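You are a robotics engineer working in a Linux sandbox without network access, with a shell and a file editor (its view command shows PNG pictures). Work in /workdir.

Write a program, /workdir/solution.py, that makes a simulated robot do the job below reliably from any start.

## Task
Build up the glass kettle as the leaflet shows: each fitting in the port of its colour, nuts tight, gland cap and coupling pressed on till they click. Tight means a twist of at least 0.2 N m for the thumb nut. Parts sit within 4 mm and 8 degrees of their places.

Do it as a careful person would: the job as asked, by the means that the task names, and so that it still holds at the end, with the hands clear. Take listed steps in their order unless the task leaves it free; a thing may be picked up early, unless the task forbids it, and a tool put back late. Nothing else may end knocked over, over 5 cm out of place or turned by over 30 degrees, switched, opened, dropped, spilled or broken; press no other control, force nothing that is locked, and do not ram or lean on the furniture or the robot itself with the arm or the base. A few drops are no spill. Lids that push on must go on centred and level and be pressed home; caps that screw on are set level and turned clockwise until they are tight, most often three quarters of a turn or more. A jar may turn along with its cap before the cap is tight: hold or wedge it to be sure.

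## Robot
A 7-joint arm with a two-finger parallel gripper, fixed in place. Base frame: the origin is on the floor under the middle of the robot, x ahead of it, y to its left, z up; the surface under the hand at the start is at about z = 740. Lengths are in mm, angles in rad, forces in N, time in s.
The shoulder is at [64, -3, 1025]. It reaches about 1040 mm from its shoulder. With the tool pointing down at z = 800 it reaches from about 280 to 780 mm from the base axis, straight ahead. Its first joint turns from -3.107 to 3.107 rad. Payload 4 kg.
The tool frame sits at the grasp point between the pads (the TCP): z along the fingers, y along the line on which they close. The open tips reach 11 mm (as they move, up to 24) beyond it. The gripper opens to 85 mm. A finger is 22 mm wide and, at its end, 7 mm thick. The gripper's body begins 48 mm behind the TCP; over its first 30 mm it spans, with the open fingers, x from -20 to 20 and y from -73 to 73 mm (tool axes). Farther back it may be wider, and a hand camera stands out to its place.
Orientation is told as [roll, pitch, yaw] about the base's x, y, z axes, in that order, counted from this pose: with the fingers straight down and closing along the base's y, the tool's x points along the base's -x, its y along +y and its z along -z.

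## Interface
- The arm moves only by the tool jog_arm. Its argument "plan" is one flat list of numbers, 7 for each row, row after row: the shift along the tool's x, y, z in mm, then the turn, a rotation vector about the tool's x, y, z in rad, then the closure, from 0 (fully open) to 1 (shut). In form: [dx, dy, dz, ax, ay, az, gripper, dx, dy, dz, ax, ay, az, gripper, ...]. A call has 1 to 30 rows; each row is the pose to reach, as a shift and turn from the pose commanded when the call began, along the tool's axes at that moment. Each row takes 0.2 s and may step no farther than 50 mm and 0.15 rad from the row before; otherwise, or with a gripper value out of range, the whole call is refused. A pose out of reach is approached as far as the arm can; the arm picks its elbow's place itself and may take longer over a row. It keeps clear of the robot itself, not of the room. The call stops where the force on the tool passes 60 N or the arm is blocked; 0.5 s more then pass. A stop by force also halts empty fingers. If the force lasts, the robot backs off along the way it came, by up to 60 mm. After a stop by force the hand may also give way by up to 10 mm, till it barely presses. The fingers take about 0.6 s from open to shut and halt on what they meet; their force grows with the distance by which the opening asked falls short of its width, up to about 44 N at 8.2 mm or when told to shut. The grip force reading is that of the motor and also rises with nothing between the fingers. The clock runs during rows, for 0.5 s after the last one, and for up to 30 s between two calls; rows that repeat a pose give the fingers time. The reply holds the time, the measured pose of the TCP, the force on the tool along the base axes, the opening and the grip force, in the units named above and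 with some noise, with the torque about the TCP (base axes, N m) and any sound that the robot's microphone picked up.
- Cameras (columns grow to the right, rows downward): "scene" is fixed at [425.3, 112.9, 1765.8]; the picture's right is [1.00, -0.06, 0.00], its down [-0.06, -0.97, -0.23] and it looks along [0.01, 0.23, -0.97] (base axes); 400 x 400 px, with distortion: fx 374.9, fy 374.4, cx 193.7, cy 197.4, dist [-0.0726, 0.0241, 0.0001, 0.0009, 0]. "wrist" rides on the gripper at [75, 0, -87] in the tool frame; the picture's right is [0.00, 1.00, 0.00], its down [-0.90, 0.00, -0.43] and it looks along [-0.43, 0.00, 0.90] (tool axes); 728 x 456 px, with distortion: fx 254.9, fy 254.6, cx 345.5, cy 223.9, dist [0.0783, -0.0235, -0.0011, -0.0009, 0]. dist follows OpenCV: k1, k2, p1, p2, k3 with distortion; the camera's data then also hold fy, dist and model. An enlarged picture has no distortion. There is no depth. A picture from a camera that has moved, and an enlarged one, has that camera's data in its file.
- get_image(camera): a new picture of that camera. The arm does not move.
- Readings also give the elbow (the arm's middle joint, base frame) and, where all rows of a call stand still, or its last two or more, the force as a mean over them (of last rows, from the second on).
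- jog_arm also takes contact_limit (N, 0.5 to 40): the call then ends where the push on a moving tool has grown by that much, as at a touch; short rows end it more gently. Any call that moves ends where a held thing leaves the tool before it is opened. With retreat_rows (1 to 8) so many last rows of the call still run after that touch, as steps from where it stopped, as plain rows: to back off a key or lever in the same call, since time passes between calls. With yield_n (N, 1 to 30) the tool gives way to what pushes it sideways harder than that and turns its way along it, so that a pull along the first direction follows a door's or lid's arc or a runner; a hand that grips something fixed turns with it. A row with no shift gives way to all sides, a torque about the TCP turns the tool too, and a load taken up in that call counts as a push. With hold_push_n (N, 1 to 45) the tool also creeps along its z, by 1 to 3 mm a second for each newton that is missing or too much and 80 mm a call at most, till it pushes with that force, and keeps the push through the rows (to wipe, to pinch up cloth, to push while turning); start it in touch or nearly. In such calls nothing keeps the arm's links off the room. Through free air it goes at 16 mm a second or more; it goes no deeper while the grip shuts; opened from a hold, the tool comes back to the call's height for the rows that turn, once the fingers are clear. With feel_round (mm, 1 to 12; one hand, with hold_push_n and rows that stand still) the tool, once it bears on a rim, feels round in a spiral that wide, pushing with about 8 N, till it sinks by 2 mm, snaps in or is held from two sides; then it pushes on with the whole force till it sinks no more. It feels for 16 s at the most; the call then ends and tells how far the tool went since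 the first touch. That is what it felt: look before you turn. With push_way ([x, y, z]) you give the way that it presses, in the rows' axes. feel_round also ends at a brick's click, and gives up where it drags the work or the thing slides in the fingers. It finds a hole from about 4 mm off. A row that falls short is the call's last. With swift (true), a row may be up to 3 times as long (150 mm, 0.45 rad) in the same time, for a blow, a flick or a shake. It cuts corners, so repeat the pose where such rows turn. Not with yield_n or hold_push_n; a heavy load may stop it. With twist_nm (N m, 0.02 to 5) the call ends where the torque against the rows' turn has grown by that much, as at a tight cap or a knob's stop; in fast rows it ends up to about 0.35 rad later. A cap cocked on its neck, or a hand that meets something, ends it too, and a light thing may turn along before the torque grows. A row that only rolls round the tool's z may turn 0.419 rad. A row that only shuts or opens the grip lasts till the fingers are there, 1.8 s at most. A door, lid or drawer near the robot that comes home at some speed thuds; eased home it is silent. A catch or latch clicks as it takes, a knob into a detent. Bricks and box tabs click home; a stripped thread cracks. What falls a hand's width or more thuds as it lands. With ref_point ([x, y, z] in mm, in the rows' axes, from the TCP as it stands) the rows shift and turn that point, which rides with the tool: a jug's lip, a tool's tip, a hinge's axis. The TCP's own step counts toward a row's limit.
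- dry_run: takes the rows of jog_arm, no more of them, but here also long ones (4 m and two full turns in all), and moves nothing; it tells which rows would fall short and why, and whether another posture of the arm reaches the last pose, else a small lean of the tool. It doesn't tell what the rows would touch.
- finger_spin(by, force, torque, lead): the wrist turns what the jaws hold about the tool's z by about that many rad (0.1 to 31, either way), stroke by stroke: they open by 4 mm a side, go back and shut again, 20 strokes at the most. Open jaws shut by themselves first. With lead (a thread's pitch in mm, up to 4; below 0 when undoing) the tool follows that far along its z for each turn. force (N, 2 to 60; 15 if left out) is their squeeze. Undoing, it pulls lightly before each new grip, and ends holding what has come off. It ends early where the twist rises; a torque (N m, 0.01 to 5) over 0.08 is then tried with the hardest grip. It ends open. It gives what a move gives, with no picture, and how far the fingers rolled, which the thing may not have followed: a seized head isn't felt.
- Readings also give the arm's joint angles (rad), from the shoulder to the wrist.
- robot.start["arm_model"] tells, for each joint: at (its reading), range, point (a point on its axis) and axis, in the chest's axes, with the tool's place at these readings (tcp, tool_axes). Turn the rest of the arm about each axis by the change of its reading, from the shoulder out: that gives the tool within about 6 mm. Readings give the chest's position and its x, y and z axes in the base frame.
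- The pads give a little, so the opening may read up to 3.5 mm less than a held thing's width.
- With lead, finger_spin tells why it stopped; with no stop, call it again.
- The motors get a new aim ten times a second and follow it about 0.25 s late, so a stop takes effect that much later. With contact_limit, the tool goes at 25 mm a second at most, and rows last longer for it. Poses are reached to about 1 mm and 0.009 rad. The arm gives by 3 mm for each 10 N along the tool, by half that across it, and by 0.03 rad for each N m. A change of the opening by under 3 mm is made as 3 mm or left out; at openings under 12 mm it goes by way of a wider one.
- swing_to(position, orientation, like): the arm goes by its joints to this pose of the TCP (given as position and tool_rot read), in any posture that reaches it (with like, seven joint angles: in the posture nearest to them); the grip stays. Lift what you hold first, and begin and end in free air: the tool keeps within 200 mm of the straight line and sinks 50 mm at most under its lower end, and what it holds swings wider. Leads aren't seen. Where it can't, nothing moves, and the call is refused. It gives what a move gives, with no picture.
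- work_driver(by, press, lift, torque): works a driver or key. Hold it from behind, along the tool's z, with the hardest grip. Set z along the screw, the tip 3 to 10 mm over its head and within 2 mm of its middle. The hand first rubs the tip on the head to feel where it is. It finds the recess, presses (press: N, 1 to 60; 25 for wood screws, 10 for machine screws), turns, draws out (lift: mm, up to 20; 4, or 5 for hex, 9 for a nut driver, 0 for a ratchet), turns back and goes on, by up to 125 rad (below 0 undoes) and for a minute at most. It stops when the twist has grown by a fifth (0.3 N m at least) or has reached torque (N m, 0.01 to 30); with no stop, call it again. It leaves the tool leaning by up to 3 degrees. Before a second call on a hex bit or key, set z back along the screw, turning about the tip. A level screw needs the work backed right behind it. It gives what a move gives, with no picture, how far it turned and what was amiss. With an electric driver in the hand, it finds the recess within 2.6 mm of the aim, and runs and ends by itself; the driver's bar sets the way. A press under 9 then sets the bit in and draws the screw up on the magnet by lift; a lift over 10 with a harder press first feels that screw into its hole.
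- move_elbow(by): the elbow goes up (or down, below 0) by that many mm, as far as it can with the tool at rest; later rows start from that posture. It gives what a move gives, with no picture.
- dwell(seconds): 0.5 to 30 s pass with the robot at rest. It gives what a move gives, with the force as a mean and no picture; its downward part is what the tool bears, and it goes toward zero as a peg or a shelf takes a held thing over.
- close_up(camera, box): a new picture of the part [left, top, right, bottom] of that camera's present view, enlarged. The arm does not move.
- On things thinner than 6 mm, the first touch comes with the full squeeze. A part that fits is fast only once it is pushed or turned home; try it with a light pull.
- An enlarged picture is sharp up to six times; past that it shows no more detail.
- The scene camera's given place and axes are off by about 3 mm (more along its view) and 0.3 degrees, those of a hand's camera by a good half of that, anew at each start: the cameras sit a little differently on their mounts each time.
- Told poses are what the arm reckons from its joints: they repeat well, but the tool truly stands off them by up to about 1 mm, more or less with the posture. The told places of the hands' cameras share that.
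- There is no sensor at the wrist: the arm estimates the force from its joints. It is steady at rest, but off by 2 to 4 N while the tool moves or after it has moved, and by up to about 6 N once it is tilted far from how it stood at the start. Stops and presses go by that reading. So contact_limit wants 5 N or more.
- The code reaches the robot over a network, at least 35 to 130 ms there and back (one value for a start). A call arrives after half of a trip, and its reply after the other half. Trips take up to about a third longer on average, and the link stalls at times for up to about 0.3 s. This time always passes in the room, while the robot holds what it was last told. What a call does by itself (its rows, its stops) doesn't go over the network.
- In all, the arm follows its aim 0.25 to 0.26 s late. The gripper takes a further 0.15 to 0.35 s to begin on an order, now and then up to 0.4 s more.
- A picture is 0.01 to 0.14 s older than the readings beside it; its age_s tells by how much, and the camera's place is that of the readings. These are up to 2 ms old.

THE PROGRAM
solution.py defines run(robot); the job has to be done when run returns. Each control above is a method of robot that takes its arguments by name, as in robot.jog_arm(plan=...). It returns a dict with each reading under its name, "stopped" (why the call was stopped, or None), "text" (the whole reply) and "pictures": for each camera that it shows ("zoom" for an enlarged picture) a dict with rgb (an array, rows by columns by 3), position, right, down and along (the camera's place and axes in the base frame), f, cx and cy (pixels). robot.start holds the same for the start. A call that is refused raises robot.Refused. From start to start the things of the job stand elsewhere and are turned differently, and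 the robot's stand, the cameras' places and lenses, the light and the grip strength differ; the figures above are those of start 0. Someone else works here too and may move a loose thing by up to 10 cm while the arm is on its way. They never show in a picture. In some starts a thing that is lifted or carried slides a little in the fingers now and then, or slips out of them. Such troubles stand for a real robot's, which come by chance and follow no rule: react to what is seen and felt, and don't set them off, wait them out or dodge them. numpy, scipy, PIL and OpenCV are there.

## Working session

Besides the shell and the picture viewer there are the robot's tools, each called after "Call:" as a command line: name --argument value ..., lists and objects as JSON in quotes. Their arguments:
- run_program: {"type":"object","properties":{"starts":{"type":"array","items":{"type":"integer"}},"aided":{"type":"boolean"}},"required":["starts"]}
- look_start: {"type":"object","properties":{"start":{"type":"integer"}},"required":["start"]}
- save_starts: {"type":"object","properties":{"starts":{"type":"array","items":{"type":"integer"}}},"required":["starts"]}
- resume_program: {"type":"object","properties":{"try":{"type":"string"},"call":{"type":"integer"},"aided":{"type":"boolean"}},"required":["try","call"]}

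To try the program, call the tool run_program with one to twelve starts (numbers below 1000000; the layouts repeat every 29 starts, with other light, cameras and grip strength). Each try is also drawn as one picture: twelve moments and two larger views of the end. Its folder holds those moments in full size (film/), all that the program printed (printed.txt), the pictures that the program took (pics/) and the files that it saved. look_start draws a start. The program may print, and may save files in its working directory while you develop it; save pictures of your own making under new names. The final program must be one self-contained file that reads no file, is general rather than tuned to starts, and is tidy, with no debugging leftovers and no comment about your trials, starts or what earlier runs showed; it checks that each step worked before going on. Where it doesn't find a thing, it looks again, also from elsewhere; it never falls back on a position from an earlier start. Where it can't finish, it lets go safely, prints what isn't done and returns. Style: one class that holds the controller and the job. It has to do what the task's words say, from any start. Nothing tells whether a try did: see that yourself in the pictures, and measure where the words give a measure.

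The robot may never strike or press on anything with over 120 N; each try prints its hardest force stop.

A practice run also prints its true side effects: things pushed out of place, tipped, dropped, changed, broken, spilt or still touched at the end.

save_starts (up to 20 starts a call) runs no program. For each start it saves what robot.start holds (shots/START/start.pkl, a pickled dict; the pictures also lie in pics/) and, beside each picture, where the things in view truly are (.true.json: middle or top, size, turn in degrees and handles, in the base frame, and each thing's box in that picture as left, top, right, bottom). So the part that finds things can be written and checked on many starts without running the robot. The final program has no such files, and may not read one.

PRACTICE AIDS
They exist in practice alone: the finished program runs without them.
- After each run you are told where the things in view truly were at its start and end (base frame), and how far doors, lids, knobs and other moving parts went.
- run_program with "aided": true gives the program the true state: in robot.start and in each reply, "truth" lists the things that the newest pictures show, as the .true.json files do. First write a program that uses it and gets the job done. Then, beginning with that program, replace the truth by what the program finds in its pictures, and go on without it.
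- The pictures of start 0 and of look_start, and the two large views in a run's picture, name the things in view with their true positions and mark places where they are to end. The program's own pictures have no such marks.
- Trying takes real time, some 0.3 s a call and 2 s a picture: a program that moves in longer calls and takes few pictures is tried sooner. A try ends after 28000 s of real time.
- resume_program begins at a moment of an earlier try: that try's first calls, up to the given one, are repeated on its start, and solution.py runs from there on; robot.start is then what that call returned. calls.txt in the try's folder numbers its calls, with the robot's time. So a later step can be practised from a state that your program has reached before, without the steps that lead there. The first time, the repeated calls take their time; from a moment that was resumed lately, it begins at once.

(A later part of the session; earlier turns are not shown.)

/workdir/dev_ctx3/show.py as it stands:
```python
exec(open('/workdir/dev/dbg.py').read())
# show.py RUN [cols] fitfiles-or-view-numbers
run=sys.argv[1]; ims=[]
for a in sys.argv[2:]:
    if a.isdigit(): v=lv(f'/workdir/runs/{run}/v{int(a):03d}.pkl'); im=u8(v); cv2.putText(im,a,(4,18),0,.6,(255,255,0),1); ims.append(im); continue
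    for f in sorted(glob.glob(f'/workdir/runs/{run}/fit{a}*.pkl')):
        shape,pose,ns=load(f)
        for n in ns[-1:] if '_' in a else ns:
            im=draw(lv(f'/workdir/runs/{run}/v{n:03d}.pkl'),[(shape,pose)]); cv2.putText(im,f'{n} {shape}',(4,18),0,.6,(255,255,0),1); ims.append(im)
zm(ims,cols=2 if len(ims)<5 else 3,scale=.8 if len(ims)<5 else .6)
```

```bash
cd /workdir && W=230 ./L 028_start76 | sed -n '/PLAN stirrer/,/!!/p'; W=230 ./L 028_start78 | sed -n '/PLAN stirrer/,/!!/p'
```

```text
PLAN stirrer cost 2.25 on [  2.83 -16.26 104.71] lean 75 pickz -0.93 open 32 rel 24 short 0 cpu 5.9 
  #142 t170 j 1  p [268.4,-445.2,936.8] [0.002,-0.003,2.007] f [-0.3,-1.1,0.3] tz 0.07 w 32.1 0.0 q3 0.0  
  #143 t173 swing 0  p [433.5,-425.9,911.7] [0.096,0.372,1.756] f [1.8,2.3,0.5] tz 0.16 w 32.1 0.0 q3 0.0  
  #144 t174 j 2  p [433.6,-426.1,877.7] [0.089,0.377,1.752] f [0.8,2.9,0.4] tz 0.05 w 32.1 0.1 q3 0.0  
  #146 t176 j 6  p [497.9,-345.5,877.0] [0.098,0.375,1.754] f [1.2,0.9,1.7] tz 0.15 w 32.1 0.0 q3 0.0  
  #148 t178 j 5  p [428.3,-356.5,837.2] [0.091,0.382,1.751] f [1.0,0.7,0.9] tz -0.03 w 32.1 0.0 q3 0.1  
MEASURE 149 stirrer d [ 2.22  2.84 -1.67] tilt 0.3 rel [-115.35  135.79   26.13] tiltabs 96.9 support 0.61 ERR [0.4 1.  0.4] 1
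JUDGE stirrer [145,147,149] [ 432. -370.  757.] tilt 97 merit 1.10
  #150 t179 j 1  p [430.5,-353.2,811.5] [0.091,0.381,1.756] f [1.8,1.6,-0.2] tz -0.02 w 32.1 0.1 q3 0.1  
  #151 t181 j 7 {'contact_limit': 7.0} p [430.2,-353.8,779.4] [0.091,0.381,1.757] f [1.6,1.5,1.8] tz 0.16 w 32.1 0.0 q3 0.2  
  #152 t183 j 4 {'contact_limit': 7.0} p [430.2,-354.1,772.2] [0.099,0.381,1.761] f [2.3,1.0,2.5] tz 0.02 w 32.1 0.0 q3 0.2  
  #153 t184 j 1  p [430.4,-354.2,772.4] [0.099,0.381,1.752] f [1.0,0.6,3.0] tz 0.12 w 10.0 59.8 q3 0.2  
  #154 t186 j 5  p [430.0,-353.5,812.4] [0.099,0.379,1.752] f [1.6,0.3,-2.0] tz -0.25 w 10.0 59.4 q3 0.1  
  #155 t188 j 6  p [429.3,-353.6,1057.2] [0.099,0.377,1.75] f [1.1,2.1,0.1] tz 0.07 w 10.0 59.4 q3 0.0  
  #156 swing_to REFUSED it found no way there; nothing moved
  #157 t193 j 21  p [248.0,-378.0,1056.9] [-0.012,-1.311,-2.592] f [0.9,0.4,-1.3] tz 0.06 w 10.0 59.7 q3 -0.1  
  #158 t194 j 2  p [246.5,-376.0,1028.8] [0.025,-1.304,-2.639] f [2.6,2.1,0.4] tz 0.28 w 10.0 59.9 q3 -0.1  
HELD 160 stirrer [0.41 0.06 0.24] [ 0.   -0.19 -0.01] support 0.51 cpu 0.1 ERR [ 3.8  1.3 -0.7] -1 was ERR [ 3.9  1.4 -0.3] -1
  #161 t196 j 5  p [282.5,-436.5,988.5] [0.009,-1.309,-2.618] f [2.1,2.4,-1.4] tz 0.4 w 10.0 60.2 q3 -0.1  
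MEASURE 162 kettle d [-3.21 -0.57  0.38] tilt 0.0 rel [ 2.66 -1.89  0.38] tiltabs 0.0 support 0.31 
  #163 t197 j 1  p [279.6,-436.4,972.3] [-0.021,-1.306,-2.592] f [2.3,1.5,0.0] tz 0.12 w 10.0 59.5 q3 -0.1  
  #164 t198 j 4 {'contact_limit': 7.0} p [279.7,-436.4,964.2] [0.007,-1.307,-2.616] f [2.0,0.3,-0.2] tz 0.17 w 10.0 59.5 q3 -0.1  
  #165 t200 j 4 {'contact_limit': 7.0} p [279.7,-437.6,955.1] [0.007,-1.307,-2.618] f [2.4,1.1,-0.2] tz 0.3 w 10.0 59.4 q3 -0.1  
  #166 t201 j 5 {'contact_limit': 7.0} p [279.5,-436.6,944.8] [0.007,-1.307,-2.618] f [2.2,1.7,-0.9] tz 0.25 w 10.0 59.9 q3 -0.1  
  #167 t205 j 14 {'contact_limit': 7.0} p [279.5,-436.3,884.6] [-0.019,-1.304,-2.594] f [1.1,1.5,0.2] tz 0.22 w 10.0 59.7 q3 -0.1 stopped in row 14: TOUCH 
  #168 t206 j 4 {'contact_limit': 7.0} p [279.7,-436.2,884.6] [-0.019,-1.304,-2.594] f [1.6,1.4,1.4] tz 0.27 w 10.0 59.9 q3 -0.1 stopped in row 3: TOUCH 
  #169 t223 j 1 {'hold_push_n': 16.0,'push_way': [0.9646204694231673,0.005008905475449438,0.26359488013951693],'feel_round': 4.0} p [280.1,-437.6,883.5] [0.009,-1.307,-2.619] f [-0.6,1.6,7.1] tz 0.36 w 9.7 59.9 q3 -0.1  {'the tool
  #170 t225 j 3 {'contact_limit': 7.0} p [279.6,-437.8,883.1] [0.014,-1.304,-2.627] f [1.3,1.3,1.5] tz 0.29 w 9.7 59.7 q3 -0.1 stopped in row 3: TOUCH 
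  #171 t228 j 1 {'hold_push_n': 16.0,'push_way': [0.9646204694231676,-0.0036908739551169967,0.26361662963340476],'feel_round': 4.0} p [279.4,-434.5,879.6] [0.009,-1.303,-2.621] f [1.5,0.4,1.9] tz 0.18 w 0.0 47.4 q3 -0.1 stopped in
!! Trying again: the stirrer slipped out of the fingers.
PLAN stirrer cost 0.58 on [  0.   0. 170.] lean 0 pickz -0.87 open 32 rel 32 short 0 cpu 3.2 
  #394 t450 j 1  p [140.4,-661.4,1080.5] [-0.042,0.195,1.567] f [-0.7,1.2,0.9] tz 0.14 w 32.1 0.1 q3 0.2  
  #395 t456 swing 0  p [509.0,-379.4,1034.3] [-0.005,-0.515,0.447] f [0.2,1.8,-0.6] tz -0.01 w 32.1 0.0 q3 0.0  
  #396 t457 j 2  p [508.9,-380.2,999.3] [0.004,-0.52,0.443] f [1.3,0.5,-0.3] tz -0.03 w 32.1 0.0 q3 0.0  
  #398 t458 j 1  p [509.2,-380.4,998.6] [0.006,-0.518,0.443] f [0.7,0.7,0.2] tz -0.13 w 32.1 0.0 q3 0.0  
  #399 t461 swing 0  p [569.2,-506.1,998.4] [0.006,-0.517,0.443] f [0.1,1.7,-1.1] tz -0.2 w 32.1 0.1 q3 0.0  
  #400 t462 j 2  p [570.3,-505.9,999.5] [-0.003,-0.513,0.447] f [0.0,1.9,-0.2] tz -0.18 w 32.1 0.1 q3 0.0  
  #402 t463 j 1  p [570.3,-505.8,999.5] [-0.003,-0.513,0.447] f [-0.1,1.9,-0.1] tz -0.18 w 32.1 0.2 q3 0.0  
  #403 t465 swing 0  p [539.6,-442.8,994.4] [-0.005,-0.516,0.448] f [0.5,3.1,0.6] tz -0.08 w 32.1 0.0 q3 0.0  
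  #404 t466 j 2  p [539.2,-442.7,958.1] [0.007,-0.516,0.443] f [-0.2,1.5,0.4] tz 0.02 w 32.1 0.0 q3 0.0  
MEASURE 405 stirrer d [ 0.67  0.51 -6.85] tilt 0.3 rel [-274.43  222.12   -0.77] tiltabs 29.4 support 0.22 ERR [340.   41.4 -36.3] 1
JUDGE stirrer [397,401,405] [ 575. -426.  819.] tilt 29 merit 0.49
!! Trying again: the stirrer isn't where it was.
PLAN stirrer cost 1.84 on [ -2.83  16.26 108.21] lean 75 pickz -0.93 open 32 rel 24 short 0 cpu 7.2 
  #139 t172 j 1  p [553.2,-226.0,947.0] [0.0,-0.002,2.716] f [-0.9,-0.7,-0.4] tz -0.05 w 32.0 0.1 q3 0.0  
  #140 t178 swing 0  p [682.0,-51.0,947.9] [0.002,0.372,-1.763] f [1.1,-0.5,0.4] tz 0.07 w 32.0 0.0 q3 -0.0  
  #141 t179 j 3  p [680.9,-50.8,876.7] [-0.002,0.37,-1.771] f [1.4,0.8,1.1] tz 0.08 w 32.0 0.0 q3 -0.0  
  #143 t180 j 1  p [680.9,-51.2,911.4] [-0.002,0.368,-1.771] f [1.8,1.4,0.4] tz 0.03 w 32.0 0.0 q3 -0.0  
  #144 t183 swing 0  p [544.4,-23.5,912.3] [0.0,0.37,-1.771] f [3.1,-0.7,0.2] tz 0.16 w 32.0 0.0 q3 -0.0  
  #145 t184 j 2  p [544.0,-24.1,876.8] [-0.002,0.372,-1.761] f [2.2,0.3,1.3] tz 0.24 w 32.0 0.1 q3 -0.0  
  #147 t185 j 5  p [614.0,-37.1,837.0] [0.002,0.37,-1.77] f [0.7,0.9,1.0] tz 0.01 w 32.0 0.0 q3 -0.0  
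MEASURE 148 stirrer d [ 1.04  1.71 -2.6 ] tilt 0.2 rel [-298.02   81.77   25.57] tiltabs 96.2 support 0.71 ERR [ 0.2 -0.1  0.4] 0
JUDGE stirrer [142,146,148] [618. -16. 758.] tilt 96 merit 1.12
  #149 t187 j 1  p [614.0,-35.3,812.5] [-0.002,0.37,-1.765] f [-0.7,-0.3,-0.1] tz -0.11 w 32.0 0.2 q3 -0.0  
  #150 t189 j 7 {'contact_limit': 7.0} p [614.9,-35.2,780.3] [-0.002,0.37,-1.765] f [1.7,-1.4,1.6] tz 0.18 w 32.0 0.1 q3 -0.0  
  #151 t190 j 4 {'contact_limit': 7.0} p [614.2,-35.7,772.8] [-0.002,0.37,-1.763] f [1.9,0.6,2.4] tz 0.07 w 32.0 0.0 q3 -0.1  
  #152 t192 j 1  p [614.1,-35.7,772.7] [0.005,0.364,-1.761] f [1.5,-0.5,0.8] tz 0.11 w 10.1 55.8 q3 -0.1  
  #153 t193 j 5  p [614.2,-36.1,813.0] [0.005,0.37,-1.761] f [1.4,0.0,-2.0] tz -0.07 w 10.1 55.6 q3 -0.1  
  #154 t195 j 4  p [614.0,-36.0,988.5] [0.003,0.372,-1.763] f [2.3,-0.7,-1.0] tz 0.1 w 10.1 55.2 q3 0.0  
  #155 swing_to REFUSED it found no way there; nothing moved
  #156 t202 j 30  p [579.2,-231.4,1027.4] [-0.894,-1.014,1.457] f [2.4,3.0,-0.9] tz -0.26 w 10.1 55.8 q3 0.3  
  #157 t203 j 5  p [555.4,-297.6,1032.1] [-0.017,-1.311,0.277] f [2.5,2.5,-2.4] tz -0.38 w 10.1 56.3 q3 0.3  
  #158 t204 j 2  p [556.6,-298.2,1032.3] [0.004,-1.305,0.258] f [1.4,1.6,-1.9] tz -0.34 w 10.1 56.3 q3 0.3  
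HELD 160 stirrer [-0.71 -0.37 -0.41] [-0.    0.29  0.01] support 0.45 cpu 0.1 ERR [-3.5 -1.3 -0.6] 1 was ERR [-3.3 -0.9 -1.4] 1
  #161 t206 j 5  p [536.8,-229.5,991.6] [-0.012,-1.312,0.274] f [4.1,0.0,-1.1] tz 0.14 w 10.1 56.0 q3 0.2  
MEASURE 162 kettle d [ 4.09 -3.54 -0.09] tilt 0.0 rel [ 3.53  4.09 -0.08] tiltabs 0.1 support 0.43 
  #163 t207 j 1  p [541.4,-234.6,975.7] [0.002,-1.321,0.26] f [2.0,0.6,-0.5] tz -0.17 w 10.1 55.9 q3 0.3  
  #164 t208 j 4 {'contact_limit': 7.0} p [541.3,-233.8,966.7] [0.002,-1.319,0.26] f [3.6,-0.9,0.6] tz 0.2 w 10.1 55.1 q3 0.3  
  #165 t210 j 4 {'contact_limit': 7.0} p [541.4,-233.5,957.6] [0.002,-1.319,0.249] f [3.3,0.6,-1.4] tz 0.13 w 10.1 55.8 q3 0.3  
  #166 t211 j 5 {'contact_limit': 7.0} p [541.3,-233.8,947.5] [0.005,-1.32,0.256] f [3.1,0.6,0.2] tz -0.08 w 10.1 55.5 q3 0.3  
  #167 t215 j 14 {'contact_limit': 7.0} p [541.6,-233.3,887.8] [0.005,-1.328,0.258] f [3.1,1.1,0.9] tz -0.03 w 10.1 55.6 q3 0.2 stopped in row 14: TOUCH 
  #168 t216 j 4 {'contact_limit': 7.0} p [541.0,-233.4,888.0] [-0.009,-1.319,0.274] f [2.7,0.5,0.7] tz 0.04 w 10.1 55.4 q3 0.2 stopped in row 4: TOUCH 
  #169 t234 j 1 {'hold_push_n': 16.0,'push_way': [0.9684664403504659,0.00224226611165132,0.24913395223771168],'feel_round': 4.0} p [542.4,-233.5,886.8] [-0.045,-1.323,0.318] f [4.0,0.7,5.8] tz -0.12 w 10.1 56.1 q3 0.2  {'the tool 
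  #170 t235 j 3 {'contact_limit': 7.0} p [541.9,-233.7,886.8] [-0.025,-1.323,0.277] f [2.3,0.1,-0.4] tz 0.0 w 10.1 55.2 q3 0.2 stopped in row 3: TOUCH 
  #171 t243 j 1 {'hold_push_n': 16.0,'push_way': [0.9694552661417523,0.006131066148768155,0.24519155160385092],'feel_round': 4.0} p [543.4,-235.1,882.1] [0.002,-1.309,0.251] f [3.4,0.0,0.5] tz 0.2 w 0.0 44.1 q3 0.2 stopped in row 
!! Trying again: the stirrer slipped out of the fingers.
PLAN stirrer None cpu 0.6 
PLAN stirrer None cpu 0.6 leeway 3
PLAN stirrer None cpu 0.6 leeway 6
PLAN stirrer None cpu 2.7 leeway 6
PLAN stirrer None cpu 2.6 leeway 6
PLAN stirrer None cpu 2.6 leeway 6
PLAN stirrer None cpu 0.6 leeway 9
PLAN stirrer None cpu 2.8 leeway 9
PLAN stirrer None cpu 2.7 leeway 9
PLAN stirrer None cpu 2.7 leeway 9
PLAN stirrer None cpu 0.6 leeway 12
PLAN stirrer None cpu 2.8 leeway 12
PLAN stirrer None cpu 2.9 leeway 12
PLAN stirrer None cpu 2.9 leeway 12
PLAN stirrer None cpu 0.6 leeway 15
PLAN stirrer cost 5.48 on [-17.04  -1.42  92.46] lean 135 pickz -0.48 open 32 rel 32 short 0 cpu 3.0 leeway 15
  #284 t359 j 1  p [577.5,-459.1,1073.6] [-0.012,0.33,2.742] f [-0.7,1.1,-1.0] tz -0.06 w 32.0 0.2 q3 0.3  
  #285 t364 swing 0  p [785.2,-303.1,958.7] [-0.953,-0.595,1.192] f [0.7,-1.1,0.9] tz 0.14 w 32.0 0.0 q3 -0.0  
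  #286 t365 j 2  p [784.0,-303.7,924.0] [-0.958,-0.595,1.196] f [2.0,-0.5,0.2] tz 0.06 w 32.0 0.0 q3 -0.0  
  #288 t367 j 4  p [790.0,-311.7,973.1] [-0.958,-0.595,1.196] f [1.0,0.5,-1.8] tz -0.27 w 32.0 0.1 q3 -0.0  
  #290 t369 j 9  p [847.4,-272.4,882.9] [-0.958,-0.597,1.204] f [2.9,0.6,-0.3] tz 0.01 w 32.0 0.1 q3 -0.1  
MEASURE 291 stirrer d [ 2.37 -4.37 -1.32] tilt 1.1 rel [-13.27 269.05 146.78] tiltabs 136.5 support 0.10 ERR [291.8 -44.8 -11.1] 92
JUDGE stirrer [287,289,291] [ 863. -268.  821.] tilt 137 merit 0.16
!! Trying again: the stirrer isn't where it was.
PLAN stirrer None cpu 0.7 leeway 15
PLAN stirrer None cpu 2.0 leeway 15
PLAN stirrer None cpu 2.0 leeway 15
PLAN stirrer None cpu 2.0 leeway 15
PLAN stirrer None cpu 0.7 leeway 18
PLAN stirrer cost 4.41 on [-19.08  -0.89 122.46] lean 135 pickz -0.65 open 32 rel 32 short 0 cpu 2.0 leeway 18
  #316 t411 j 1  p [769.0,-226.1,1037.0] [-0.005,0.405,2.747] f [0.1,0.3,0.0] tz -0.03 w 32.0 0.1 q3 0.0  
  #317 t417 swing 0  p [782.7,-558.6,1037.4] [0.829,0.286,-2.211] f [1.6,0.0,0.1] tz -0.04 w 32.0 0.0 q3 -0.1  
  #318 t418 j 5  p [797.5,-572.3,896.8] [0.829,0.286,-2.201] f [3.4,-0.2,0.3] tz 0.15 w 32.0 0.1 q3 -0.1  
  #320 t420 j 4  p [792.2,-564.4,896.6] [0.833,0.288,-2.21] f [0.8,-0.3,-0.6] tz -0.07 w 32.0 0.1 q3 -0.1  
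  #322 t423 j 11  p [850.1,-526.3,857.6] [0.829,0.29,-2.202] f [-0.3,-2.4,0.3] tz 0.23 w 32.0 0.1 q3 -0.1  
MEASURE 323 stirrer d [11.31 -0.19  5.09] tilt 1.3 rel [198.09 310.52 133.24] tiltabs 132.4 support 0.11 ERR [ 304.9 -271.9  -19.9] 87
JUDGE stirrer [319,321,323] [ 876. -495.  812.] tilt 132 merit 0.31
!! Trying again: the stirrer isn't where it was.
```

```bash
cd /workdir && ./S 028_start77
```

```text
SURVEY cpu 53 18865 508
== state 107 survey
PLAN ring cost 1.40 on [-13.46 50.23 27.95] lean 0 pickz -1.00 open 38 rel 38 short 0 cpu 0.2 
MEASURE 111 ring d [ 0.42 -0. 0.21] tilt 0.8 rel [229.48 76.45 1.39] tiltabs 1.0 support 0.89 ERR [0.1 0.6 0.1] -0
JUDGE ring [109,111] [731. 160. 747.] tilt 1 merit 1.00
HELD 121 ring [ 0.88 -0.84 0.58] [-0.16 -0.03 -0.05] support 0.79 cpu 0.1 ERR [ 0.4 0.4 -0.8] 0 was ERR [-0.1 1.5 -0.4] 0
MEASURE 123 kettle d [ 0.03 -0.12 -0.18] tilt 0.0 rel [ 0.11 -0.06 -0.18] tiltabs 0.1 support 0.61 
INSERT ring True [ 0.45 0.32 -0.01]
MEASURE 136 ring d [ 0.67 0.26 -0.53] tilt 0.2 rel [ 0.29 0.66 99.47] tiltabs 0.2 support 0.96 ERR [-0.3 -0.1 -0.5] 0
CHECK ring -0.53
== state 136 ring
PLAN stirrer cost 1.55 on [ -3.08 12.17 133.27] lean 60 pickz -0.82 open 32 rel 32 short 0 cpu 10.8 
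MEASURE 144 stirrer d [ 0.54 -0.02 1. ] tilt 0.3 rel [-331.26 126.9 27.68] tiltabs 92.1 support 0.70 ERR [0.7 0.8 0.9] 0
JUDGE stirrer [140,142,144] [453. 555. 765.] tilt 92 merit 1.03
HELD 157 stirrer [ 0.25 -0.32 0.09] [-0.02 -0.24 0.03] support 0.61 cpu 0.1 ERR [ 1.2 -0.9 0.5] -0 was ERR [ 1. -1.1 0.8] -1
MEASURE 159 kettle d [0.13 0.33 0.29] tilt 0.0 rel [-0.15 0.33 0.29] tiltabs 0.1 support 0.55 
INSERT stirrer True [0.39 0.01 0.62]
MEASURE 174 shaft d [-0.74 -0.03 0.67] tilt 0.0 rel [ -0.5 -0.55 191.67] tiltabs 0.1 support 0.60 
CHECK stirrer 0.67
== state 174 stirrer
PLAN plate cost 0.99 on [ 0. 0. 55.48] lean 0 pickz -1.00 open 49 rel 49 short 0 cpu 0.9 
MEASURE 180 plate d [-0.01 0.07 -0.54] tilt 0.0 rel [-119.05 -151.61 -0.69] tiltabs 0.0 support 0.76 ERR [ 0.7 0.7 -0.5] 0
JUDGE plate [178,180] [324. 245. 761.] tilt 0 merit 1.01
HELD 190 plate [ 0.59 -0.46 0.26] [-0.03 0.02 -0.01] support 0.68 cpu 0.2 ERR [ 0.4 0.5 -0.6] 0 was ERR [-0.3 0.2 -0.4] 0
MEASURE 192 kettle d [-0.06 -0.02 0.35] tilt 0.0 rel [-0.02 -0.06 0.35] tiltabs 0.1 support 0.57 
INSERT plate True [ 0. -0.35 -0.48]
MEASURE 207 plate d [-0.28 -0.35 -0.14] tilt 0.1 rel [ 0.05 -0.44 111.86] tiltabs 0.1 support 0.62 ERR [ 0.6 0.4 -0.1] 0
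MEASURE 207 shaft d [-0.48 -0.47 0.01] tilt 0.0 rel [ -0. -0.67 191.01] tiltabs 0.1 support 0.52 
CHECK plate -0.14
== state 207 plate
PLAN gland cost 0.85 on [ 0. 0. 48.53] lean 0 pickz -1.00 open 48 rel 48 short 0 cpu 0.4 
MEASURE 213 gland d [ 0.36 -0.3 -0.8 ] tilt 0.0 rel [-255.48 -41.26 52.99] tiltabs 0.0 support 0.59 ERR [ 0.2 0.5 -0.6] 0
JUDGE gland [211,213] [305. 419. 816.] tilt 0 merit 1.03
HELD 223 gland [-0.34 0.01 -0.23] [-0.01 0.06 -0. ] support 0.40 cpu 0.1 ERR [-0. 0.6 -0.6] 0 was ERR [-0.2 0.3 -0.8] 0
MEASURE 225 plate d [-0.16 0.02 0.03] tilt 0.0 rel [ -0.07 -0.54 111.89] tiltabs 0.1 support 0.67 ERR [ 0.4 0.4 -0.1] 0
MEASURE 225 shaft d [0.34 1.05 0.02] tilt 0.0 rel [ -0.51 0.32 191.02] tiltabs 0.2 support 0.59 
INSERT gland True [-0.38 -0.08 -0.95]
MEASURE 239 gland d [-0.44 -0.11 -0.23] tilt 0.0 rel [ -0.17 -0.87 134.12] tiltabs 0.1 support 0.68 ERR [0.3 0.4 0.1] 0
CHECK gland -0.23
== state 239 gland
PLAN cap cost 1.05 on [ 0. 0. 25.53] lean 0 pickz -1.00 open 48 rel 48 short 0 cpu 0.6 
MEASURE 245 cap d [0.58 0.12 0.02] tilt 0.0 rel [-115.01 93.11 0.32] tiltabs 0.0 support 0.65 ERR [0.3 0.3 0.5] 0
JUDGE cap [243,245] [499. 415. 747.] tilt 0 merit 1.06
HELD 255 cap [-0.22 0.13 -0.13] [-0. -0.01 0. ] support 0.74 cpu 0.1 ERR [-0. 0. 0.3] 0 was ERR [ 0.1 -0.1 0.2] 0
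MEASURE 257 gland d [ 0.12 -0.32 0.92] tilt 0.0 rel [ 0.14 -1.01 135.04] tiltabs 0.1 support 0.72 ERR [0.4 0.1 1. ] 0
INSERT cap True [ 0.33 -0.2 3.2 ]
SNAP True [-7.4 -3.7 24.4]
MEASURE 273 cap d [0.89 0.13 1.22] tilt 0.0 rel [ 0.36 -0.15 172.35] tiltabs 0.1 support 0.58 ERR [0.2 0.6 0.3] 0
CHECK cap 1.22
== state 273 cap
PLAN coupling cost 0.69 on [ 0. 0. 28.76] lean 0 pickz -1.00 open 44 rel 44 short 0 cpu 0.4 
MEASURE 277 coupling d [ 0.22 -0.25 -0.35] tilt 0.0 rel [ 198.58 -193.62 -0.38] tiltabs 0.0 support 0.83 ERR [ 0.4 -0.2 -0.7] 0
JUDGE coupling [275,277] [518. -9. 750.] tilt 0 merit 1.07
HELD 287 coupling [-0.39 0.91 -0.27] [-0.02 -0. -0. ] support 0.37 cpu 0.0 ERR [-0.8 0.4 -0.7] 0 was ERR [ 0.1 0. -1. ] 0
MEASURE 289 shaft d [-0.39 -0.11 0.02] tilt 0.0 rel [ -0.71 -0.04 191.01] tiltabs 0.1 support 0.53 
INSERT coupling True [0.15 0.06 5.99]
SNAP True [-1.8 -1.5 23.6]
MEASURE 305 coupling d [ 0.81 -0.54 -0.37] tilt 0.0 rel [ 0.25 0.15 190.63] tiltabs 0.1 support 0.88 ERR [ 0.3 -0.2 -1.4] -1
CHECK coupling -0.37
== state 305 coupling
PLAN pocket cost 2.56 on [ 2.17 -18.02 79.5 ] lean 90 pickz -0.98 open 38 rel 46 short 4 cpu 1.6 
MEASURE 313 pocket d [-0.11 0.36 -0.67] tilt 0.5 rel [-176.32 -69.45 4.98] tiltabs 85.3 support 0.60 ERR [ 0.6 0.6 -0.3] 1
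JUDGE pocket [309,311,313] [361. 381. 749.] tilt 85 merit 0.96
HELD 323 pocket [0.82 0.02 0.31] [0. 0.69 0.03] support 0.67 cpu 0.1 ERR [ 0.1 -0.1 0.2] -2 was ERR [0.2 0. 1.1] -2
MEASURE 325 plate d [0.9 0.36 0.35] tilt 0.0 rel [ 0.44 0.45 112.21] tiltabs 0.1 support 0.62 ERR [0.4 0.7 0.2] 0
INSERT pocket True [-0.27 0.05 4.63]
MEASURE 339 pocket d [-0.61 -0.31 -1.37] tilt 0.0 rel [ -0.11 -38.03 68.43] tiltabs 0.1 support 0.66 ERR [-0.3 0.7 -1.6] 0
CHECK pocket -1.37
== state 339 pocket
PLAN thermometer cost 1.81 on [-1.23 13.32 90.5 ] lean 90 pickz -0.99 open 56 rel 56 short 0 cpu 1.0 
MEASURE 347 thermometer d [ 0.52 0.58 -1.47] tilt 1.4 rel [-16.55 122.67 2.51] tiltabs 80.0 support 0.58 ERR [0.2 0.7 0.4] 1
JUDGE thermometer [343,345,347] [635. 360. 750.] tilt 80 merit 1.02
HELD 359 thermometer [ 0.68 -0.6 0.21] [-0. -1.02 -0.06] support 0.69 cpu 0.1 ERR [ 0.9 0.7 -0.8] -0 was ERR [-0. -0.1 -0.1] -1
MEASURE 361 pocket d [0. 0. 0.] tilt 0.0 rel [ -0.11 -38.03 68.43] tiltabs 0.1 support 0.00 ERR [-0.3 0.7 -1.6] 0
!! Trying again: the pocket isn't where it was.
MEASURE 376 plate d [-9.33 18.34 0.02] tilt 0.0 rel [-19.55 5.81 111.85] tiltabs 0.1 support 0.05 ERR [-6.2 14.2 -0.1] 0
MEASURE 376 plate d [-13.49 -0.59 -0.73] tilt 0.0 rel [ -9. -10.46 111.12] tiltabs 0.1 support 0.17 ERR [-10.9 -3.1 -0.9] 0
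MEASURE 376 plate d [-0.71 4.08 -0.04] tilt 0.0 rel [ -3.35 1.92 111.81] tiltabs 0.1 support 0.07 ERR [ 1.1 3. -0.2] 0
MEASURE 376 plate d [-1.88 3.39 0.23] tilt 0.0 rel [ -3.68 0.6 112.08] tiltabs 0.1 support 0.11 ERR [-0.9 3.5 0.1] 0
MEASURE 376 plate d [-0.15 0.35 -0.51] tilt 0.0 rel [ -0.3 -0.3 111.35] tiltabs 0.1 support 0.48 ERR [ 0.2 1.1 -0.6] 0
MEASURE 376 plate d [-0.04 0.52 0.16] tilt 0.0 rel [ -0.35 -0.11 112.01] tiltabs 0.1 support 0.17 ERR [-0.4 1.9 0. ] 0
MEASURE 376 plate d [ 3.7 3.7 -0.05] tilt 0.0 rel [ 0.02 4.8 111.8 ] tiltabs 0.1 support 0.08 ERR [ 1.9 6.1 -0.2] 0
MEASURE 376 plate d [-5.55 2.14 0.51] tilt 0.0 rel [ -5.37 -2.89 112.36] tiltabs 0.1 support 0.05 ERR [-8.9 5.3 0.4] 0
MEASURE 376 plate d [-23.74 -7.97 -0.01] tilt 0.0 rel [-10.95 -22.93 111.83] tiltabs 0.1 support 0.03 ERR [-28.2 -4.4 -0.1] 0
MEASURE 380 plate d [-0.01 -0.09 0.38] tilt 0.0 rel [ -0.24 -0.38 111.73] tiltabs 0.1 support 0.56 ERR [ 0.2 1. -0.3] 0
MEASURE 380 plate d [-0.01 -0.09 0.38] tilt 0.0 rel [ -0.24 -0.38 111.73] tiltabs 0.1 support 0.56 ERR [ 0.2 1. -0.3] 0
MEASURE 380 plate d [-0.01 -0.09 0.38] tilt 0.0 rel [ -0.24 -0.38 111.73] tiltabs 0.1 support 0.56 ERR [ 0.2 1. -0.3] 0
MEASURE 380 plate d [-0.01 -0.09 0.38] tilt 0.0 rel [ -0.24 -0.38 111.73] tiltabs 0.1 support 0.56 ERR [ 0.2 1. -0.3] 0
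MEASURE 380 plate d [-0.01 -0.09 0.38] tilt 0.0 rel [ -0.24 -0.38 111.73] tiltabs 0.1 support 0.56 ERR [ 0.2 1. -0.3] 0
MEASURE 380 plate d [-0.01 -0.09 0.38] tilt 0.0 rel [ -0.24 -0.38 111.73] tiltabs 0.1 support 0.56 ERR [ 0.2 1. -0.3] 0
MEASURE 380 plate d [-0.01 -0.09 0.38] tilt 0.0 rel [ -0.24 -0.38 111.73] tiltabs 0.1 support 0.56 ERR [ 0.2 1. -0.3] 0
MEASURE 380 plate d [-0.01 -0.09 0.38] tilt 0.0 rel [ -0.24 -0.38 111.73] tiltabs 0.1 support 0.56 ERR [ 0.2 1. -0.3] 0
MEASURE 380 plate d [-0.01 -0.09 0.38] tilt 0.0 rel [ -0.24 -0.38 111.73] tiltabs 0.1 support 0.56 ERR [ 0.2 1. -0.3] 0
PLAN thermometer cost 2.91 on [-1.23 13.32 90.5 ] lean 90 pickz -0.98 open 56 rel 56 short 0 cpu 1.8 
MEASURE 388 thermometer d [-0.29 -0.23 1.47] tilt 0.9 rel [-15.87 122.56 3.39] tiltabs 80.4 support 0.57 ERR [0.1 0.2 0.9] 1
JUDGE thermometer [384,386,388] [635. 360. 751.] tilt 80 merit 1.00
HELD 400 thermometer [0.1 0.05 0.04] [-0. -1.47 0.04] support 0.72 cpu 0.1 ERR [ 0.2 0.8 -0.5] 1 was ERR [-0.1 -0.4 -0.3] -1
MEASURE 402 pocket d [0. 0. 0.] tilt 0.0 rel [ -0.11 -38.03 68.43] tiltabs 0.1 support 0.00 ERR [-0.3 0.8 -1.6] 0
!! Trying again: the pocket isn't where it was.
MEASURE 417 plate d [-9.81 18.19 -0.13] tilt 0.0 rel [-19.75 5.46 111.69] tiltabs 0.1 support 0.04 ERR [-6.9 14.5 -0.3] 0
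MEASURE 417 plate d [-13.28 -1.01 -0.15] tilt 0.0 rel [ -8.61 -10.56 111.69] tiltabs 0.1 support 0.16 ERR [-10.9 -3.2 -0.3] 0
MEASURE 417 plate d [-0.88 3.44 -0.05] tilt 0.0 rel [ -3. 1.36 111.81] tiltabs 0.1 support 0.07 ERR [ 0.7 2.6 -0.2] 0
MEASURE 417 plate d [-2.97 -0.71 0.35] tilt 0.0 rel [ -1.55 -3.05 112.21] tiltabs 0.1 support 0.20 ERR [-2.2 -0.4 0.2] 0
MEASURE 417 plate d [-0.15 0.04 -0.25] tilt 0.0 rel [ -0.08 -0.52 111.61] tiltabs 0.1 support 0.48 ERR [ 0. 1. -0.4] 0
MEASURE 417 plate d [-0.17 0.25 0.18] tilt 0.0 rel [ -0.25 -0.38 112.03] tiltabs 0.1 support 0.17 ERR [-0.7 1.9 0.1] 0
MEASURE 417 plate d [ 3.35 3.41 -0.14] tilt 0.0 rel [ 0. 4.34 111.72] tiltabs 0.1 support 0.07 ERR [ 1.4 6.1 -0.3] 0
MEASURE 417 plate d [-5.76 1.98 0.54] tilt 0.0 rel [ -5.42 -3.12 112.39] tiltabs 0.1 support 0.05 ERR [-9.3 5.4 0.4] 0
MEASURE 417 plate d [-23.66 -7.74 -0.19] tilt 0.0 rel [-11.18 -22.66 111.66] tiltabs 0.1 support 0.03 ERR [-28.4 -3.9 -0.3] 0
MEASURE 421 plate d [ 0.17 -0.17 0.06] tilt 0.0 rel [ 0.17 -0.52 111.66] tiltabs 0.1 support 0.56 ERR [ 0.2 0.8 -0.3] 0
MEASURE 421 plate d [ 0.17 -0.17 0.03] tilt 0.0 rel [ 0.16 -0.53 111.63] tiltabs 0.1 support 0.56 ERR [ 0.2 0.8 -0.4] 0
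MEASURE 421 plate d [ 0.17 -0.17 0.03] tilt 0.0 rel [ 0.16 -0.53 111.63] tiltabs 0.1 support 0.56 ERR [ 0.2 0.8 -0.4] 0
MEASURE 421 plate d [ 0.17 -0.17 0.02] tilt 0.0 rel [ 0.16 -0.53 111.63] tiltabs 0.1 support 0.56 ERR [ 0.2 0.8 -0.4] 0
MEASURE 421 plate d [ 0.17 -0.17 0.02] tilt 0.0 rel [ 0.16 -0.53 111.63] tiltabs 0.1 support 0.56 ERR [ 0.2 0.8 -0.4] 0
MEASURE 421 plate d [ 0.17 -0.17 0.02] tilt 0.0 rel [ 0.16 -0.53 111.63] tiltabs 0.1 support 0.56 ERR [ 0.2 0.8 -0.4] 0
MEASURE 421 plate d [ 0.17 -0.17 0.03] tilt 0.0 rel [ 0.16 -0.53 111.63] tiltabs 0.1 support 0.56 ERR [ 0.2 0.8 -0.4] 0
MEASURE 421 plate d [ 0.17 -0.17 0.02] tilt 0.0 rel [ 0.16 -0.53 111.63] tiltabs 0.1 support 0.56 ERR [ 0.2 0.8 -0.4] 0
MEASURE 421 plate d [ 0.17 -0.17 0.03] tilt 0.0 rel [ 0.16 -0.53 111.63] tiltabs 0.1 support 0.56 ERR [ 0.2 0.8 -0.4] 0
PLAN thermometer cost 3.40 on [-7.55 15.71 91.93] lean 75 pickz -0.94 open 56 rel 56 short 0 cpu 1.3 
MEASURE 429 thermometer d [ 0.02 0.63 -0.38] tilt 0.3 rel [-17.24 124.01 2.45] tiltabs 80.1 support 0.57 ERR [0.1 0.9 0.2] 1
JUDGE thermometer [425,427,429] [635. 362. 750.] tilt 80 merit 1.01
HELD 442 thermometer [ 0.33 -0.17 0.1 ] [ 0. -1.05 -0.01] support 0.61 cpu 0.1 ERR [0.6 0.8 0.4] -0 was ERR [0.4 0. 0.7] -1
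MEASURE 444 pocket d [ 0.54 3.74 -0.05] tilt 0.0 rel [ -2.37 -35. 68.37] tiltabs 0.1 support 0.92 ERR [ 0.2 4.4 -1.6] 0
INSERT thermometer True [0.59 3.4 1.78]
MEASURE 459 thermometer d [0.23 1.55 1.8 ] tilt 0.0 rel [ -1.05 -36.77 82.23] tiltabs 0.1 support 0.90 ERR [-0.1 0.2 0.2] 0
CHECK thermometer 1.8
== state 459 thermometer
PLAN funnel cost 1.57 on [ -0.09 -13.67 129.38] lean 75 pickz -0.96 open 46 rel 46 short 0 cpu 1.9 
MEASURE 467 funnel d [ 0.01 -0.04 -0.65] tilt 0.1 rel [ 226.09 -203.97 16.97] tiltabs 90.3 support 0.68 ERR [ 0.5 0.2 -0.7] 0
JUDGE funnel [463,465,467] [562. 21. 756.] tilt 90 merit 0.92
HELD 479 funnel [ 1.13 -1.02 0.16] [ 0.04 -0.25 -0.13] support 0.59 cpu 0.1 ERR [ 0.2 0.4 -0. ] -0 was ERR [-0.9 0.3 1.1] -1
MEASURE 481 plate d [0. 0. 0.] tilt 0.0 rel [ 0.05 -0.44 111.86] tiltabs 0.1 support 0.00 ERR [ 0.2 -0.2 -0.1] 0
!! Trying again: the plate isn't where it was.
MEASURE 494 plate d [-9.65 19.06 -0.08] tilt 0.0 rel [-20.25 6.19 111.75] tiltabs 0.1 support 0.06 ERR [-6.7 14.2 -0.2] 0
MEASURE 494 plate d [ 6.59 8.89 -0.26] tilt 0.0 rel [ -1.59 10.5 111.59] tiltabs 0.1 support 0.06 ERR [ 9.1 5.3 -0.4] 0
MEASURE 494 plate d [ 2.48 7.28 -0.34] tilt 0.0 rel [ -3.35 6.45 111.52] tiltabs 0.1 support 0.17 ERR [ 4.1 5.4 -0.5] 0
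MEASURE 494 plate d [-0.23 0.2 -0.18] tilt 0.0 rel [ -0.25 -0.46 111.67] tiltabs 0.1 support 0.16 ERR [ 0.7 -0.7 -0.3] 0
MEASURE 494 plate d [-0.15 0.49 -0.27] tilt 0.0 rel [ -0.4 -0.2 111.58] tiltabs 0.1 support 0.46 ERR [ 0.1 0.3 -0.4] 0
MEASURE 494 plate d [-0.2 0.27 0.04] tilt 0.0 rel [ -0.28 -0.39 111.9 ] tiltabs 0.1 support 0.17 ERR [-0.7 0.7 -0.1] 0
MEASURE 494 plate d [ 8.02 3.84 -0.37] tilt 0.0 rel [ 3. 7.94 111.5 ] tiltabs 0.1 support 0.15 ERR [ 6.2 5.3 -0.5] 0
MEASURE 494 plate d [ -1.31 -12.62 -0.15] tilt 0.0 rel [ 8.07 -10.28 111.72] tiltabs 0.1 support 0.17 ERR [ -4.3 -10.6 -0.3] 0
MEASURE 494 plate d [17.04 -8.6 -0.01] tilt 0.0 rel [ 18.18 5.55 111.87] tiltabs 0.1 support 0.04 ERR [12.6 -6. -0.1] 0
MEASURE 498 plate d [-0.02 0.03 -0.14] tilt 0.0 rel [ -0.44 -0.19 111.44] tiltabs 0.1 support 0.56 ERR [ 0.1 0.3 -0.5] 0
MEASURE 498 plate d [-0.02 0.03 -0.14] tilt 0.0 rel [ -0.44 -0.19 111.44] tiltabs 0.1 support 0.56 ERR [ 0.1 0.3 -0.5] 0
MEASURE 498 plate d [-0.02 0.03 -0.14] tilt 0.0 rel [ -0.44 -0.19 111.44] tiltabs 0.1 support 0.56 ERR [ 0.1 0.3 -0.5] 0
MEASURE 498 plate d [-0.02 0.03 -0.14] tilt 0.0 rel [ -0.44 -0.19 111.44] tiltabs 0.1 support 0.56 ERR [ 0.1 0.3 -0.5] 0
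MEASURE 498 plate d [-0.02 0.03 -0.14] tilt 0.0 rel [ -0.44 -0.19 111.44] tiltabs 0.1 support 0.56 ERR [ 0.1 0.3 -0.5] 0
MEASURE 498 plate d [-0.02 0.03 -0.14] tilt 0.0 rel [ -0.44 -0.19 111.44] tiltabs 0.1 support 0.56 ERR [ 0.1 0.3 -0.5] 0
MEASURE 498 plate d [-0.02 0.03 -0.14] tilt 0.0 rel [ -0.44 -0.19 111.44] tiltabs 0.1 support 0.56 ERR [ 0.1 0.3 -0.5] 0
MEASURE 498 plate d [-0.02 0.03 -0.14] tilt 0.0 rel [ -0.44 -0.19 111.44] tiltabs 0.1 support 0.56 ERR [ 0.1 0.3 -0.5] 0
MEASURE 498 plate d [-0.02 0.03 -0.14] tilt 0.0 rel [ -0.44 -0.19 111.44] tiltabs 0.1 support 0.56 ERR [ 0.1 0.3 -0.5] 0
PLAN funnel cost 2.20 on [ -0.16 -18.15 120. ] lean 90 pickz -1.00 open 46 rel 46 short 4 cpu 2.5 
MEASURE 506 funnel d [0.03 0.2 0.1 ] tilt 0.6 rel [ 228.03 -202.51 17.49] tiltabs 90.2 support 0.78 ERR [ 0.6 0.7 -0.1] 0
JUDGE funnel [502,504,506] [562. 22. 757.] tilt 90 merit 1.00
HELD 516 funnel [ 2.18 -0.63 0.39] [ 0. -0.44 -0.03] support 0.63 cpu 2.7 ERR [0.4 0.8 0.3] 1 was ERR [-0.2 0. 2.4] 0
MEASURE 518 plate d [0. 0. 0.] tilt 0.0 rel [ 0.05 -0.44 111.86] tiltabs 0.1 support 0.00 ERR [ 0.1 0.3 -0.1] 0
!! Trying again: the plate isn't where it was.
MEASURE 531 plate d [-9.57 18.62 -0.24] tilt 0.0 rel [-19.92 5.83 111.59] tiltabs 0.1 support 0.06 ERR [-6.8 14.4 -0.4] 0
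MEASURE 531 plate d [ 6.62 8.67 -0.38] tilt 0.0 rel [ -1.46 10.37 111.47] tiltabs 0.1 support 0.06 ERR [ 9. 5.6 -0.5] 0
MEASURE 531 plate d [ 2.92 7.08 -0.36] tilt 0.0 rel [ -2.94 6.61 111.49] tiltabs 0.1 support 0.17 ERR [ 4.4 5.7 -0.5] 0
MEASURE 531 plate d [ 0.13 -0.32 -0.14] tilt 0.0 rel [ 0.37 -0.58 111.72] tiltabs 0.1 support 0.15 ERR [ 0.8 -0.7 -0.3] 0
MEASURE 531 plate d [ 0.21 0.12 -0.28] tilt 0.0 rel [ 0.12 -0.2 111.58] tiltabs 0.1 support 0.46 ERR [ 0.3 0.5 -0.4] 0
MEASURE 531 plate d [ 0.16 -0.22 0.04] tilt 0.0 rel [ 0.32 -0.48 111.9 ] tiltabs 0.1 support 0.17 ERR [-0.5 0.8 -0.1] 0
MEASURE 531 plate d [ 8.21 3.37 -0.36] tilt 0.0 rel [ 3.43 7.77 111.51] tiltabs 0.1 support 0.15 ERR [ 6.2 5.3 -0.5] 0
MEASURE 531 plate d [ -0.97 -12.98 -0.01] tilt 0.0 rel [ 8.6 -10.25 111.86] tiltabs 0.1 support 0.17 ERR [ -4.1 -10.4 -0.1] 0
MEASURE 531 plate d [17.14 -8.73 0.01] tilt 0.0 rel [ 18.31 5.62 111.9 ] tiltabs 0.1 support 0.05 ERR [12.6 -5.6 -0.1] 0
MEASURE 535 plate d [-0.21 -0.2 0.36] tilt 0.0 rel [ 0.11 -0.5 111.93] tiltabs 0.1 support 0.56 ERR [ 0.1 0.3 -0. ] 0
MEASURE 535 plate d [-0.21 -0.2 0.36] tilt 0.0 rel [ 0.11 -0.5 111.93] tiltabs 0.1 support 0.56 ERR [ 0.1 0.3 -0. ] 0
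MEASURE 535 plate d [-0.21 -0.21 0.36] tilt 0.0 rel [ 0.11 -0.5 111.93] tiltabs 0.1 support 0.56 ERR [ 0.1 0.3 -0. ] 0
MEASURE 535 plate d [-0.21 -0.2 0.36] tilt 0.0 rel [ 0.11 -0.5 111.93] tiltabs 0.1 support 0.56 ERR [ 0.1 0.3 -0. ] 0
MEASURE 535 plate d [-0.21 -0.2 0.36] tilt 0.0 rel [ 0.11 -0.5 111.93] tiltabs 0.1 support 0.56 ERR [ 0.1 0.3 -0. ] 0
MEASURE 535 plate d [-0.21 -0.2 0.36] tilt 0.0 rel [ 0.11 -0.5 111.93] tiltabs 0.1 support 0.56 ERR [ 0.1 0.3 -0. ] 0
MEASURE 535 plate d [-0.21 -0.2 0.36] tilt 0.0 rel [ 0.11 -0.5 111.93] tiltabs 0.1 support 0.56 ERR [ 0.1 0.3 -0. ] 0
MEASURE 535 plate d [-0.21 -0.2 0.36] tilt 0.0 rel [ 0.11 -0.5 111.93] tiltabs 0.1 support 0.56 ERR [ 0.1 0.3 -0. ] 0
MEASURE 535 plate d [-0.21 -0.2 0.36] tilt 0.0 rel [ 0.11 -0.5 111.93] tiltabs 0.1 support 0.56 ERR [ 0.1 0.3 -0. ] 0
PLAN funnel cost 2.59 on [ -1.7 -17.35 91.93] lean 75 pickz -0.95 open 42 rel 56 short 0 cpu 2.9 
MEASURE 543 funnel d [-1.87 0.47 0.45] tilt 0.5 rel [ 226.58 -202.7 17.47] tiltabs 90.1 support 0.79 ERR [-0.3 0.4 0. ] 0
JUDGE funnel [539,541,543] [561. 22. 757.] tilt 90 merit 1.02
HELD 553 funnel [ 1.64 -0.13 0.81] [-0.03 -0.13 0.11] support 0.56 cpu 2.6 ERR [0.3 0.5 0. ] -1 was ERR [0.3 0.1 1.8] -1
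MEASURE 555 plate d [-0.02 0.9 -0.28] tilt 0.0 rel [ -0.6 0.17 111.58] tiltabs 0.1 support 0.59 ERR [ 0. 1.2 -0.4] 0
INSERT funnel True [ 0.2 -0.2 0.06]
MEASURE 570 funnel d [-0.62 -0.14 -0.54] tilt 0.2 rel [ 31.73 17.59 103.34] tiltabs 0.1 support 0.73 ERR [ 0.2 0.6 -0.2] 0
CHECK funnel -0.54
== state 570 funnel
PLAN stopper cost 0.97 on [ 0. 0. 41.76] lean 0 pickz -1.00 open 44 rel 44 short 0 cpu 0.6 
MEASURE 576 stopper d [ 0.18 -0.24 -0.51] tilt 0.0 rel [ 258.16 -183.96 24.12] tiltabs 0.0 support 0.89 ERR [ 0.7 0.1 -0.3] 0
JUDGE stopper [574,576] [567. -43. 779.] tilt 0 merit 1.04
HELD 586 stopper [-0.02 -0.05 -0.01] [ 0. -0.03 0. ] support 0.62 cpu 0.1 ERR [ 0.3 0.2 -0.2] 0 was ERR [ 0.3 0.2 -0.2] 0
MEASURE 588 funnel d [ 0.55 -0.11 1.4 ] tilt 0.0 rel [ 32.19 17.9 104.74] tiltabs 0.1 support 0.57 ERR [0.8 0.5 1.2] 0
INSERT stopper True [1.61 0.6 4.35]
MEASURE 600 stopper d [1.12 0.27 4.25] tilt 0.0 rel [ 32.12 18.33 222.59] tiltabs 0.1 support 0.93 ERR [ 0.3 -0.2 -0.5] 0
CHECK stopper 4.25
PRESS stopper False
MEASURE 611 stopper d [1.23 0.48 0.59] tilt 0.0 rel [ 32.05 18.55 218.93] tiltabs 0.1 support 0.92 ERR [ 0.4 1. -0.1] 0
CHECK stopper 0.59
== state 611 stopper
PLAN condenser cost 0.52 on [ 0. 0. 132.65] lean 0 pickz -1.00 open 46 rel 46 short 0 cpu 0.7 
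MEASURE 617 condenser d [-0.08 -0.16 -0.45] tilt 0.0 rel [153.12 22.57 -0.43] tiltabs 0.0 support 0.53 ERR [-0.7 -2.9 -0.7] 0
JUDGE condenser [613,615,617] [639. 177. 802.] tilt 0 merit 0.87
HELD 627 condenser [-1.15 -0.41 -0.54] [0.14 0.15 0. ] support 0.45 cpu 0.1 ERR [-3.6 0.7 -0.4] -1 was ERR [-4.2 -0.3 -1. ] -0
MEASURE 629 plate d [-0.19 -0.22 -0.82] tilt 0.0 rel [ 0.08 -0.74 111.04] tiltabs 0.1 support 0.54 ERR [-0.2 1. -0.9] 0
INSERT condenser True [-0.08 -0.05 -0.16]
MEASURE 643 condenser d [-0.29 -0.82 -0.76] tilt 0.2 rel [-31.65 17.21 115.13] tiltabs 0.2 support 0.52 ERR [-3.8 1.3 -0.8] 0
CHECK condenser -0.76
== state 643 condenser
PLAN nozzle cost 1.03 on [ 0. 0. 39.76] lean 0 pickz -1.00 open 44 rel 44 short 0 cpu 0.5 
MEASURE 649 nozzle d [0.24 0.06 0.14] tilt 0.0 rel [257.17 -64.59 24.85] tiltabs 0.0 support 0.80 ERR [0.6 0.3 1. ] 0
JUDGE nozzle [647,649] [652. 42. 789.] tilt 0 merit 1.03
HELD 659 nozzle [0.56 0.21 0.4 ] [-0. 0.01 0. ] support 0.59 cpu 0.1 ERR [-0.6 0.7 -0. ] 0 was ERR [-0.2 1.2 0.4] 0
MEASURE 661 condenser d [ 0.1 0.51 -0.32] tilt 0.0 rel [-31.94 17.64 114.81] tiltabs 0.2 support 0.53 ERR [-3.7 1.8 -1.1] 0
INSERT nozzle True [0.25 0.52 0.89]
MEASURE 674 nozzle d [0.61 0.45 0.34] tilt 0.0 rel [-31.74 18.27 227.47] tiltabs 0.1 support 0.82 ERR [-0.1 -0.2 0. ] 0
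CHECK nozzle 0.34
== state 674 nozzle
!! The kettle is built up.
END clock 1086.0 cpu 148.271634467 mem 484
```

```bash
cd /workdir && cat dev/show.py; python3 dev/show.py runs/028_start78 160 162; cat dev/c_vision.py | sed -n '1,400p' | grep -n "^def " 
```

```text
exec(open('/workdir/dev/dbg.py').read())
# show.py RUN NNN (plain view) | NNN_ (fit overlay on last view) | NNN+ (overlay on all its views); optional shape after _ or +
import re
run=glob.glob(f'/workdir/runs/{sys.argv[1]}')[0]; ims=[]
for a in sys.argv[2:]:
    n,k,sh=re.match(r'(\d+)([_+]?)(.*)',a).groups(); n=int(n)
    if not k: v=lv(f'{run}/v{n:03d}.pkl'); im=u8(v); cv2.putText(im,a,(4,18),0,.6,(255,255,0),1); ims.append(im); continue
    for f in sorted(glob.glob(f'{run}/fit{n:03d}_{sh}*.pkl')):
        shape,pose,ns=load(f)
        for m in ns[-1:] if k=='_' else ns:
            im=draw(lv(f'{run}/v{m:03d}.pkl'),[(shape,pose)]); cv2.putText(im,f'{m} {shape}',(4,18),0,.6,(255,255,0),1); ims.append(im)
zm(ims,cols=2 if len(ims)<5 else 3,scale=.9 if len(ims)<5 else .62)
11:def balance_of(pictures):
26:def make_view(picture, gains, mount=None, width=None):
44:def joined(pictures):
57:def reframed(view, rgb, corner=0, scale=1.0):
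63:def halved(view):
67:def cut_out(view, points, border):
76:def camera_axes():
80:def remount(view, mount):
84:def project(view, points):
91:def rays_of(view, pixels):
96:def in_picture(view, pixels, margin=0):
101:def rectify(view, image, grid, height):
111:def grid_round(centre, axes, half_x, half_y, cell):
116:def grid_points(grid, rows, columns, heights):
120:def ring_mean(image, inner, outer, cell):
128:def behind_hand(view, points):
140:def open_part(view):
153:def colour_maps(view):
177:def edge_map(view):
183:def cast(faces, eye, rays):
201:def outline_of(faces, eye, spacing):
225:def opponent_of(view):
235:def sample(image, pixels):
239:def edges_of(shape, pose, view, others=()):
275:def edge_pixels(edges, pose, view):
282:def edge_strength(edges, view, pixels, normals, blur=0.8):
292:def nearest_edges(edges, pose, view, reach):
311:def best_shift(pairs, pose, shifts, step):
324:def fit(shape, pose, views, spread, search=0.0, reach=2.0, finest=0.7, others=(), mount=None, about=None,Traceback (most recent call last):
  File "/workdir/dev/show.py", line 4, in <module>
    run=glob.glob(f'/workdir/runs/{sys.argv[1]}')[0]; ims=[]
        ~~~~~~~~~~~~~~~~~~~~~~~~~~~~~~~~~~~~~~~~~^^^
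IndexError: list index out of range
```

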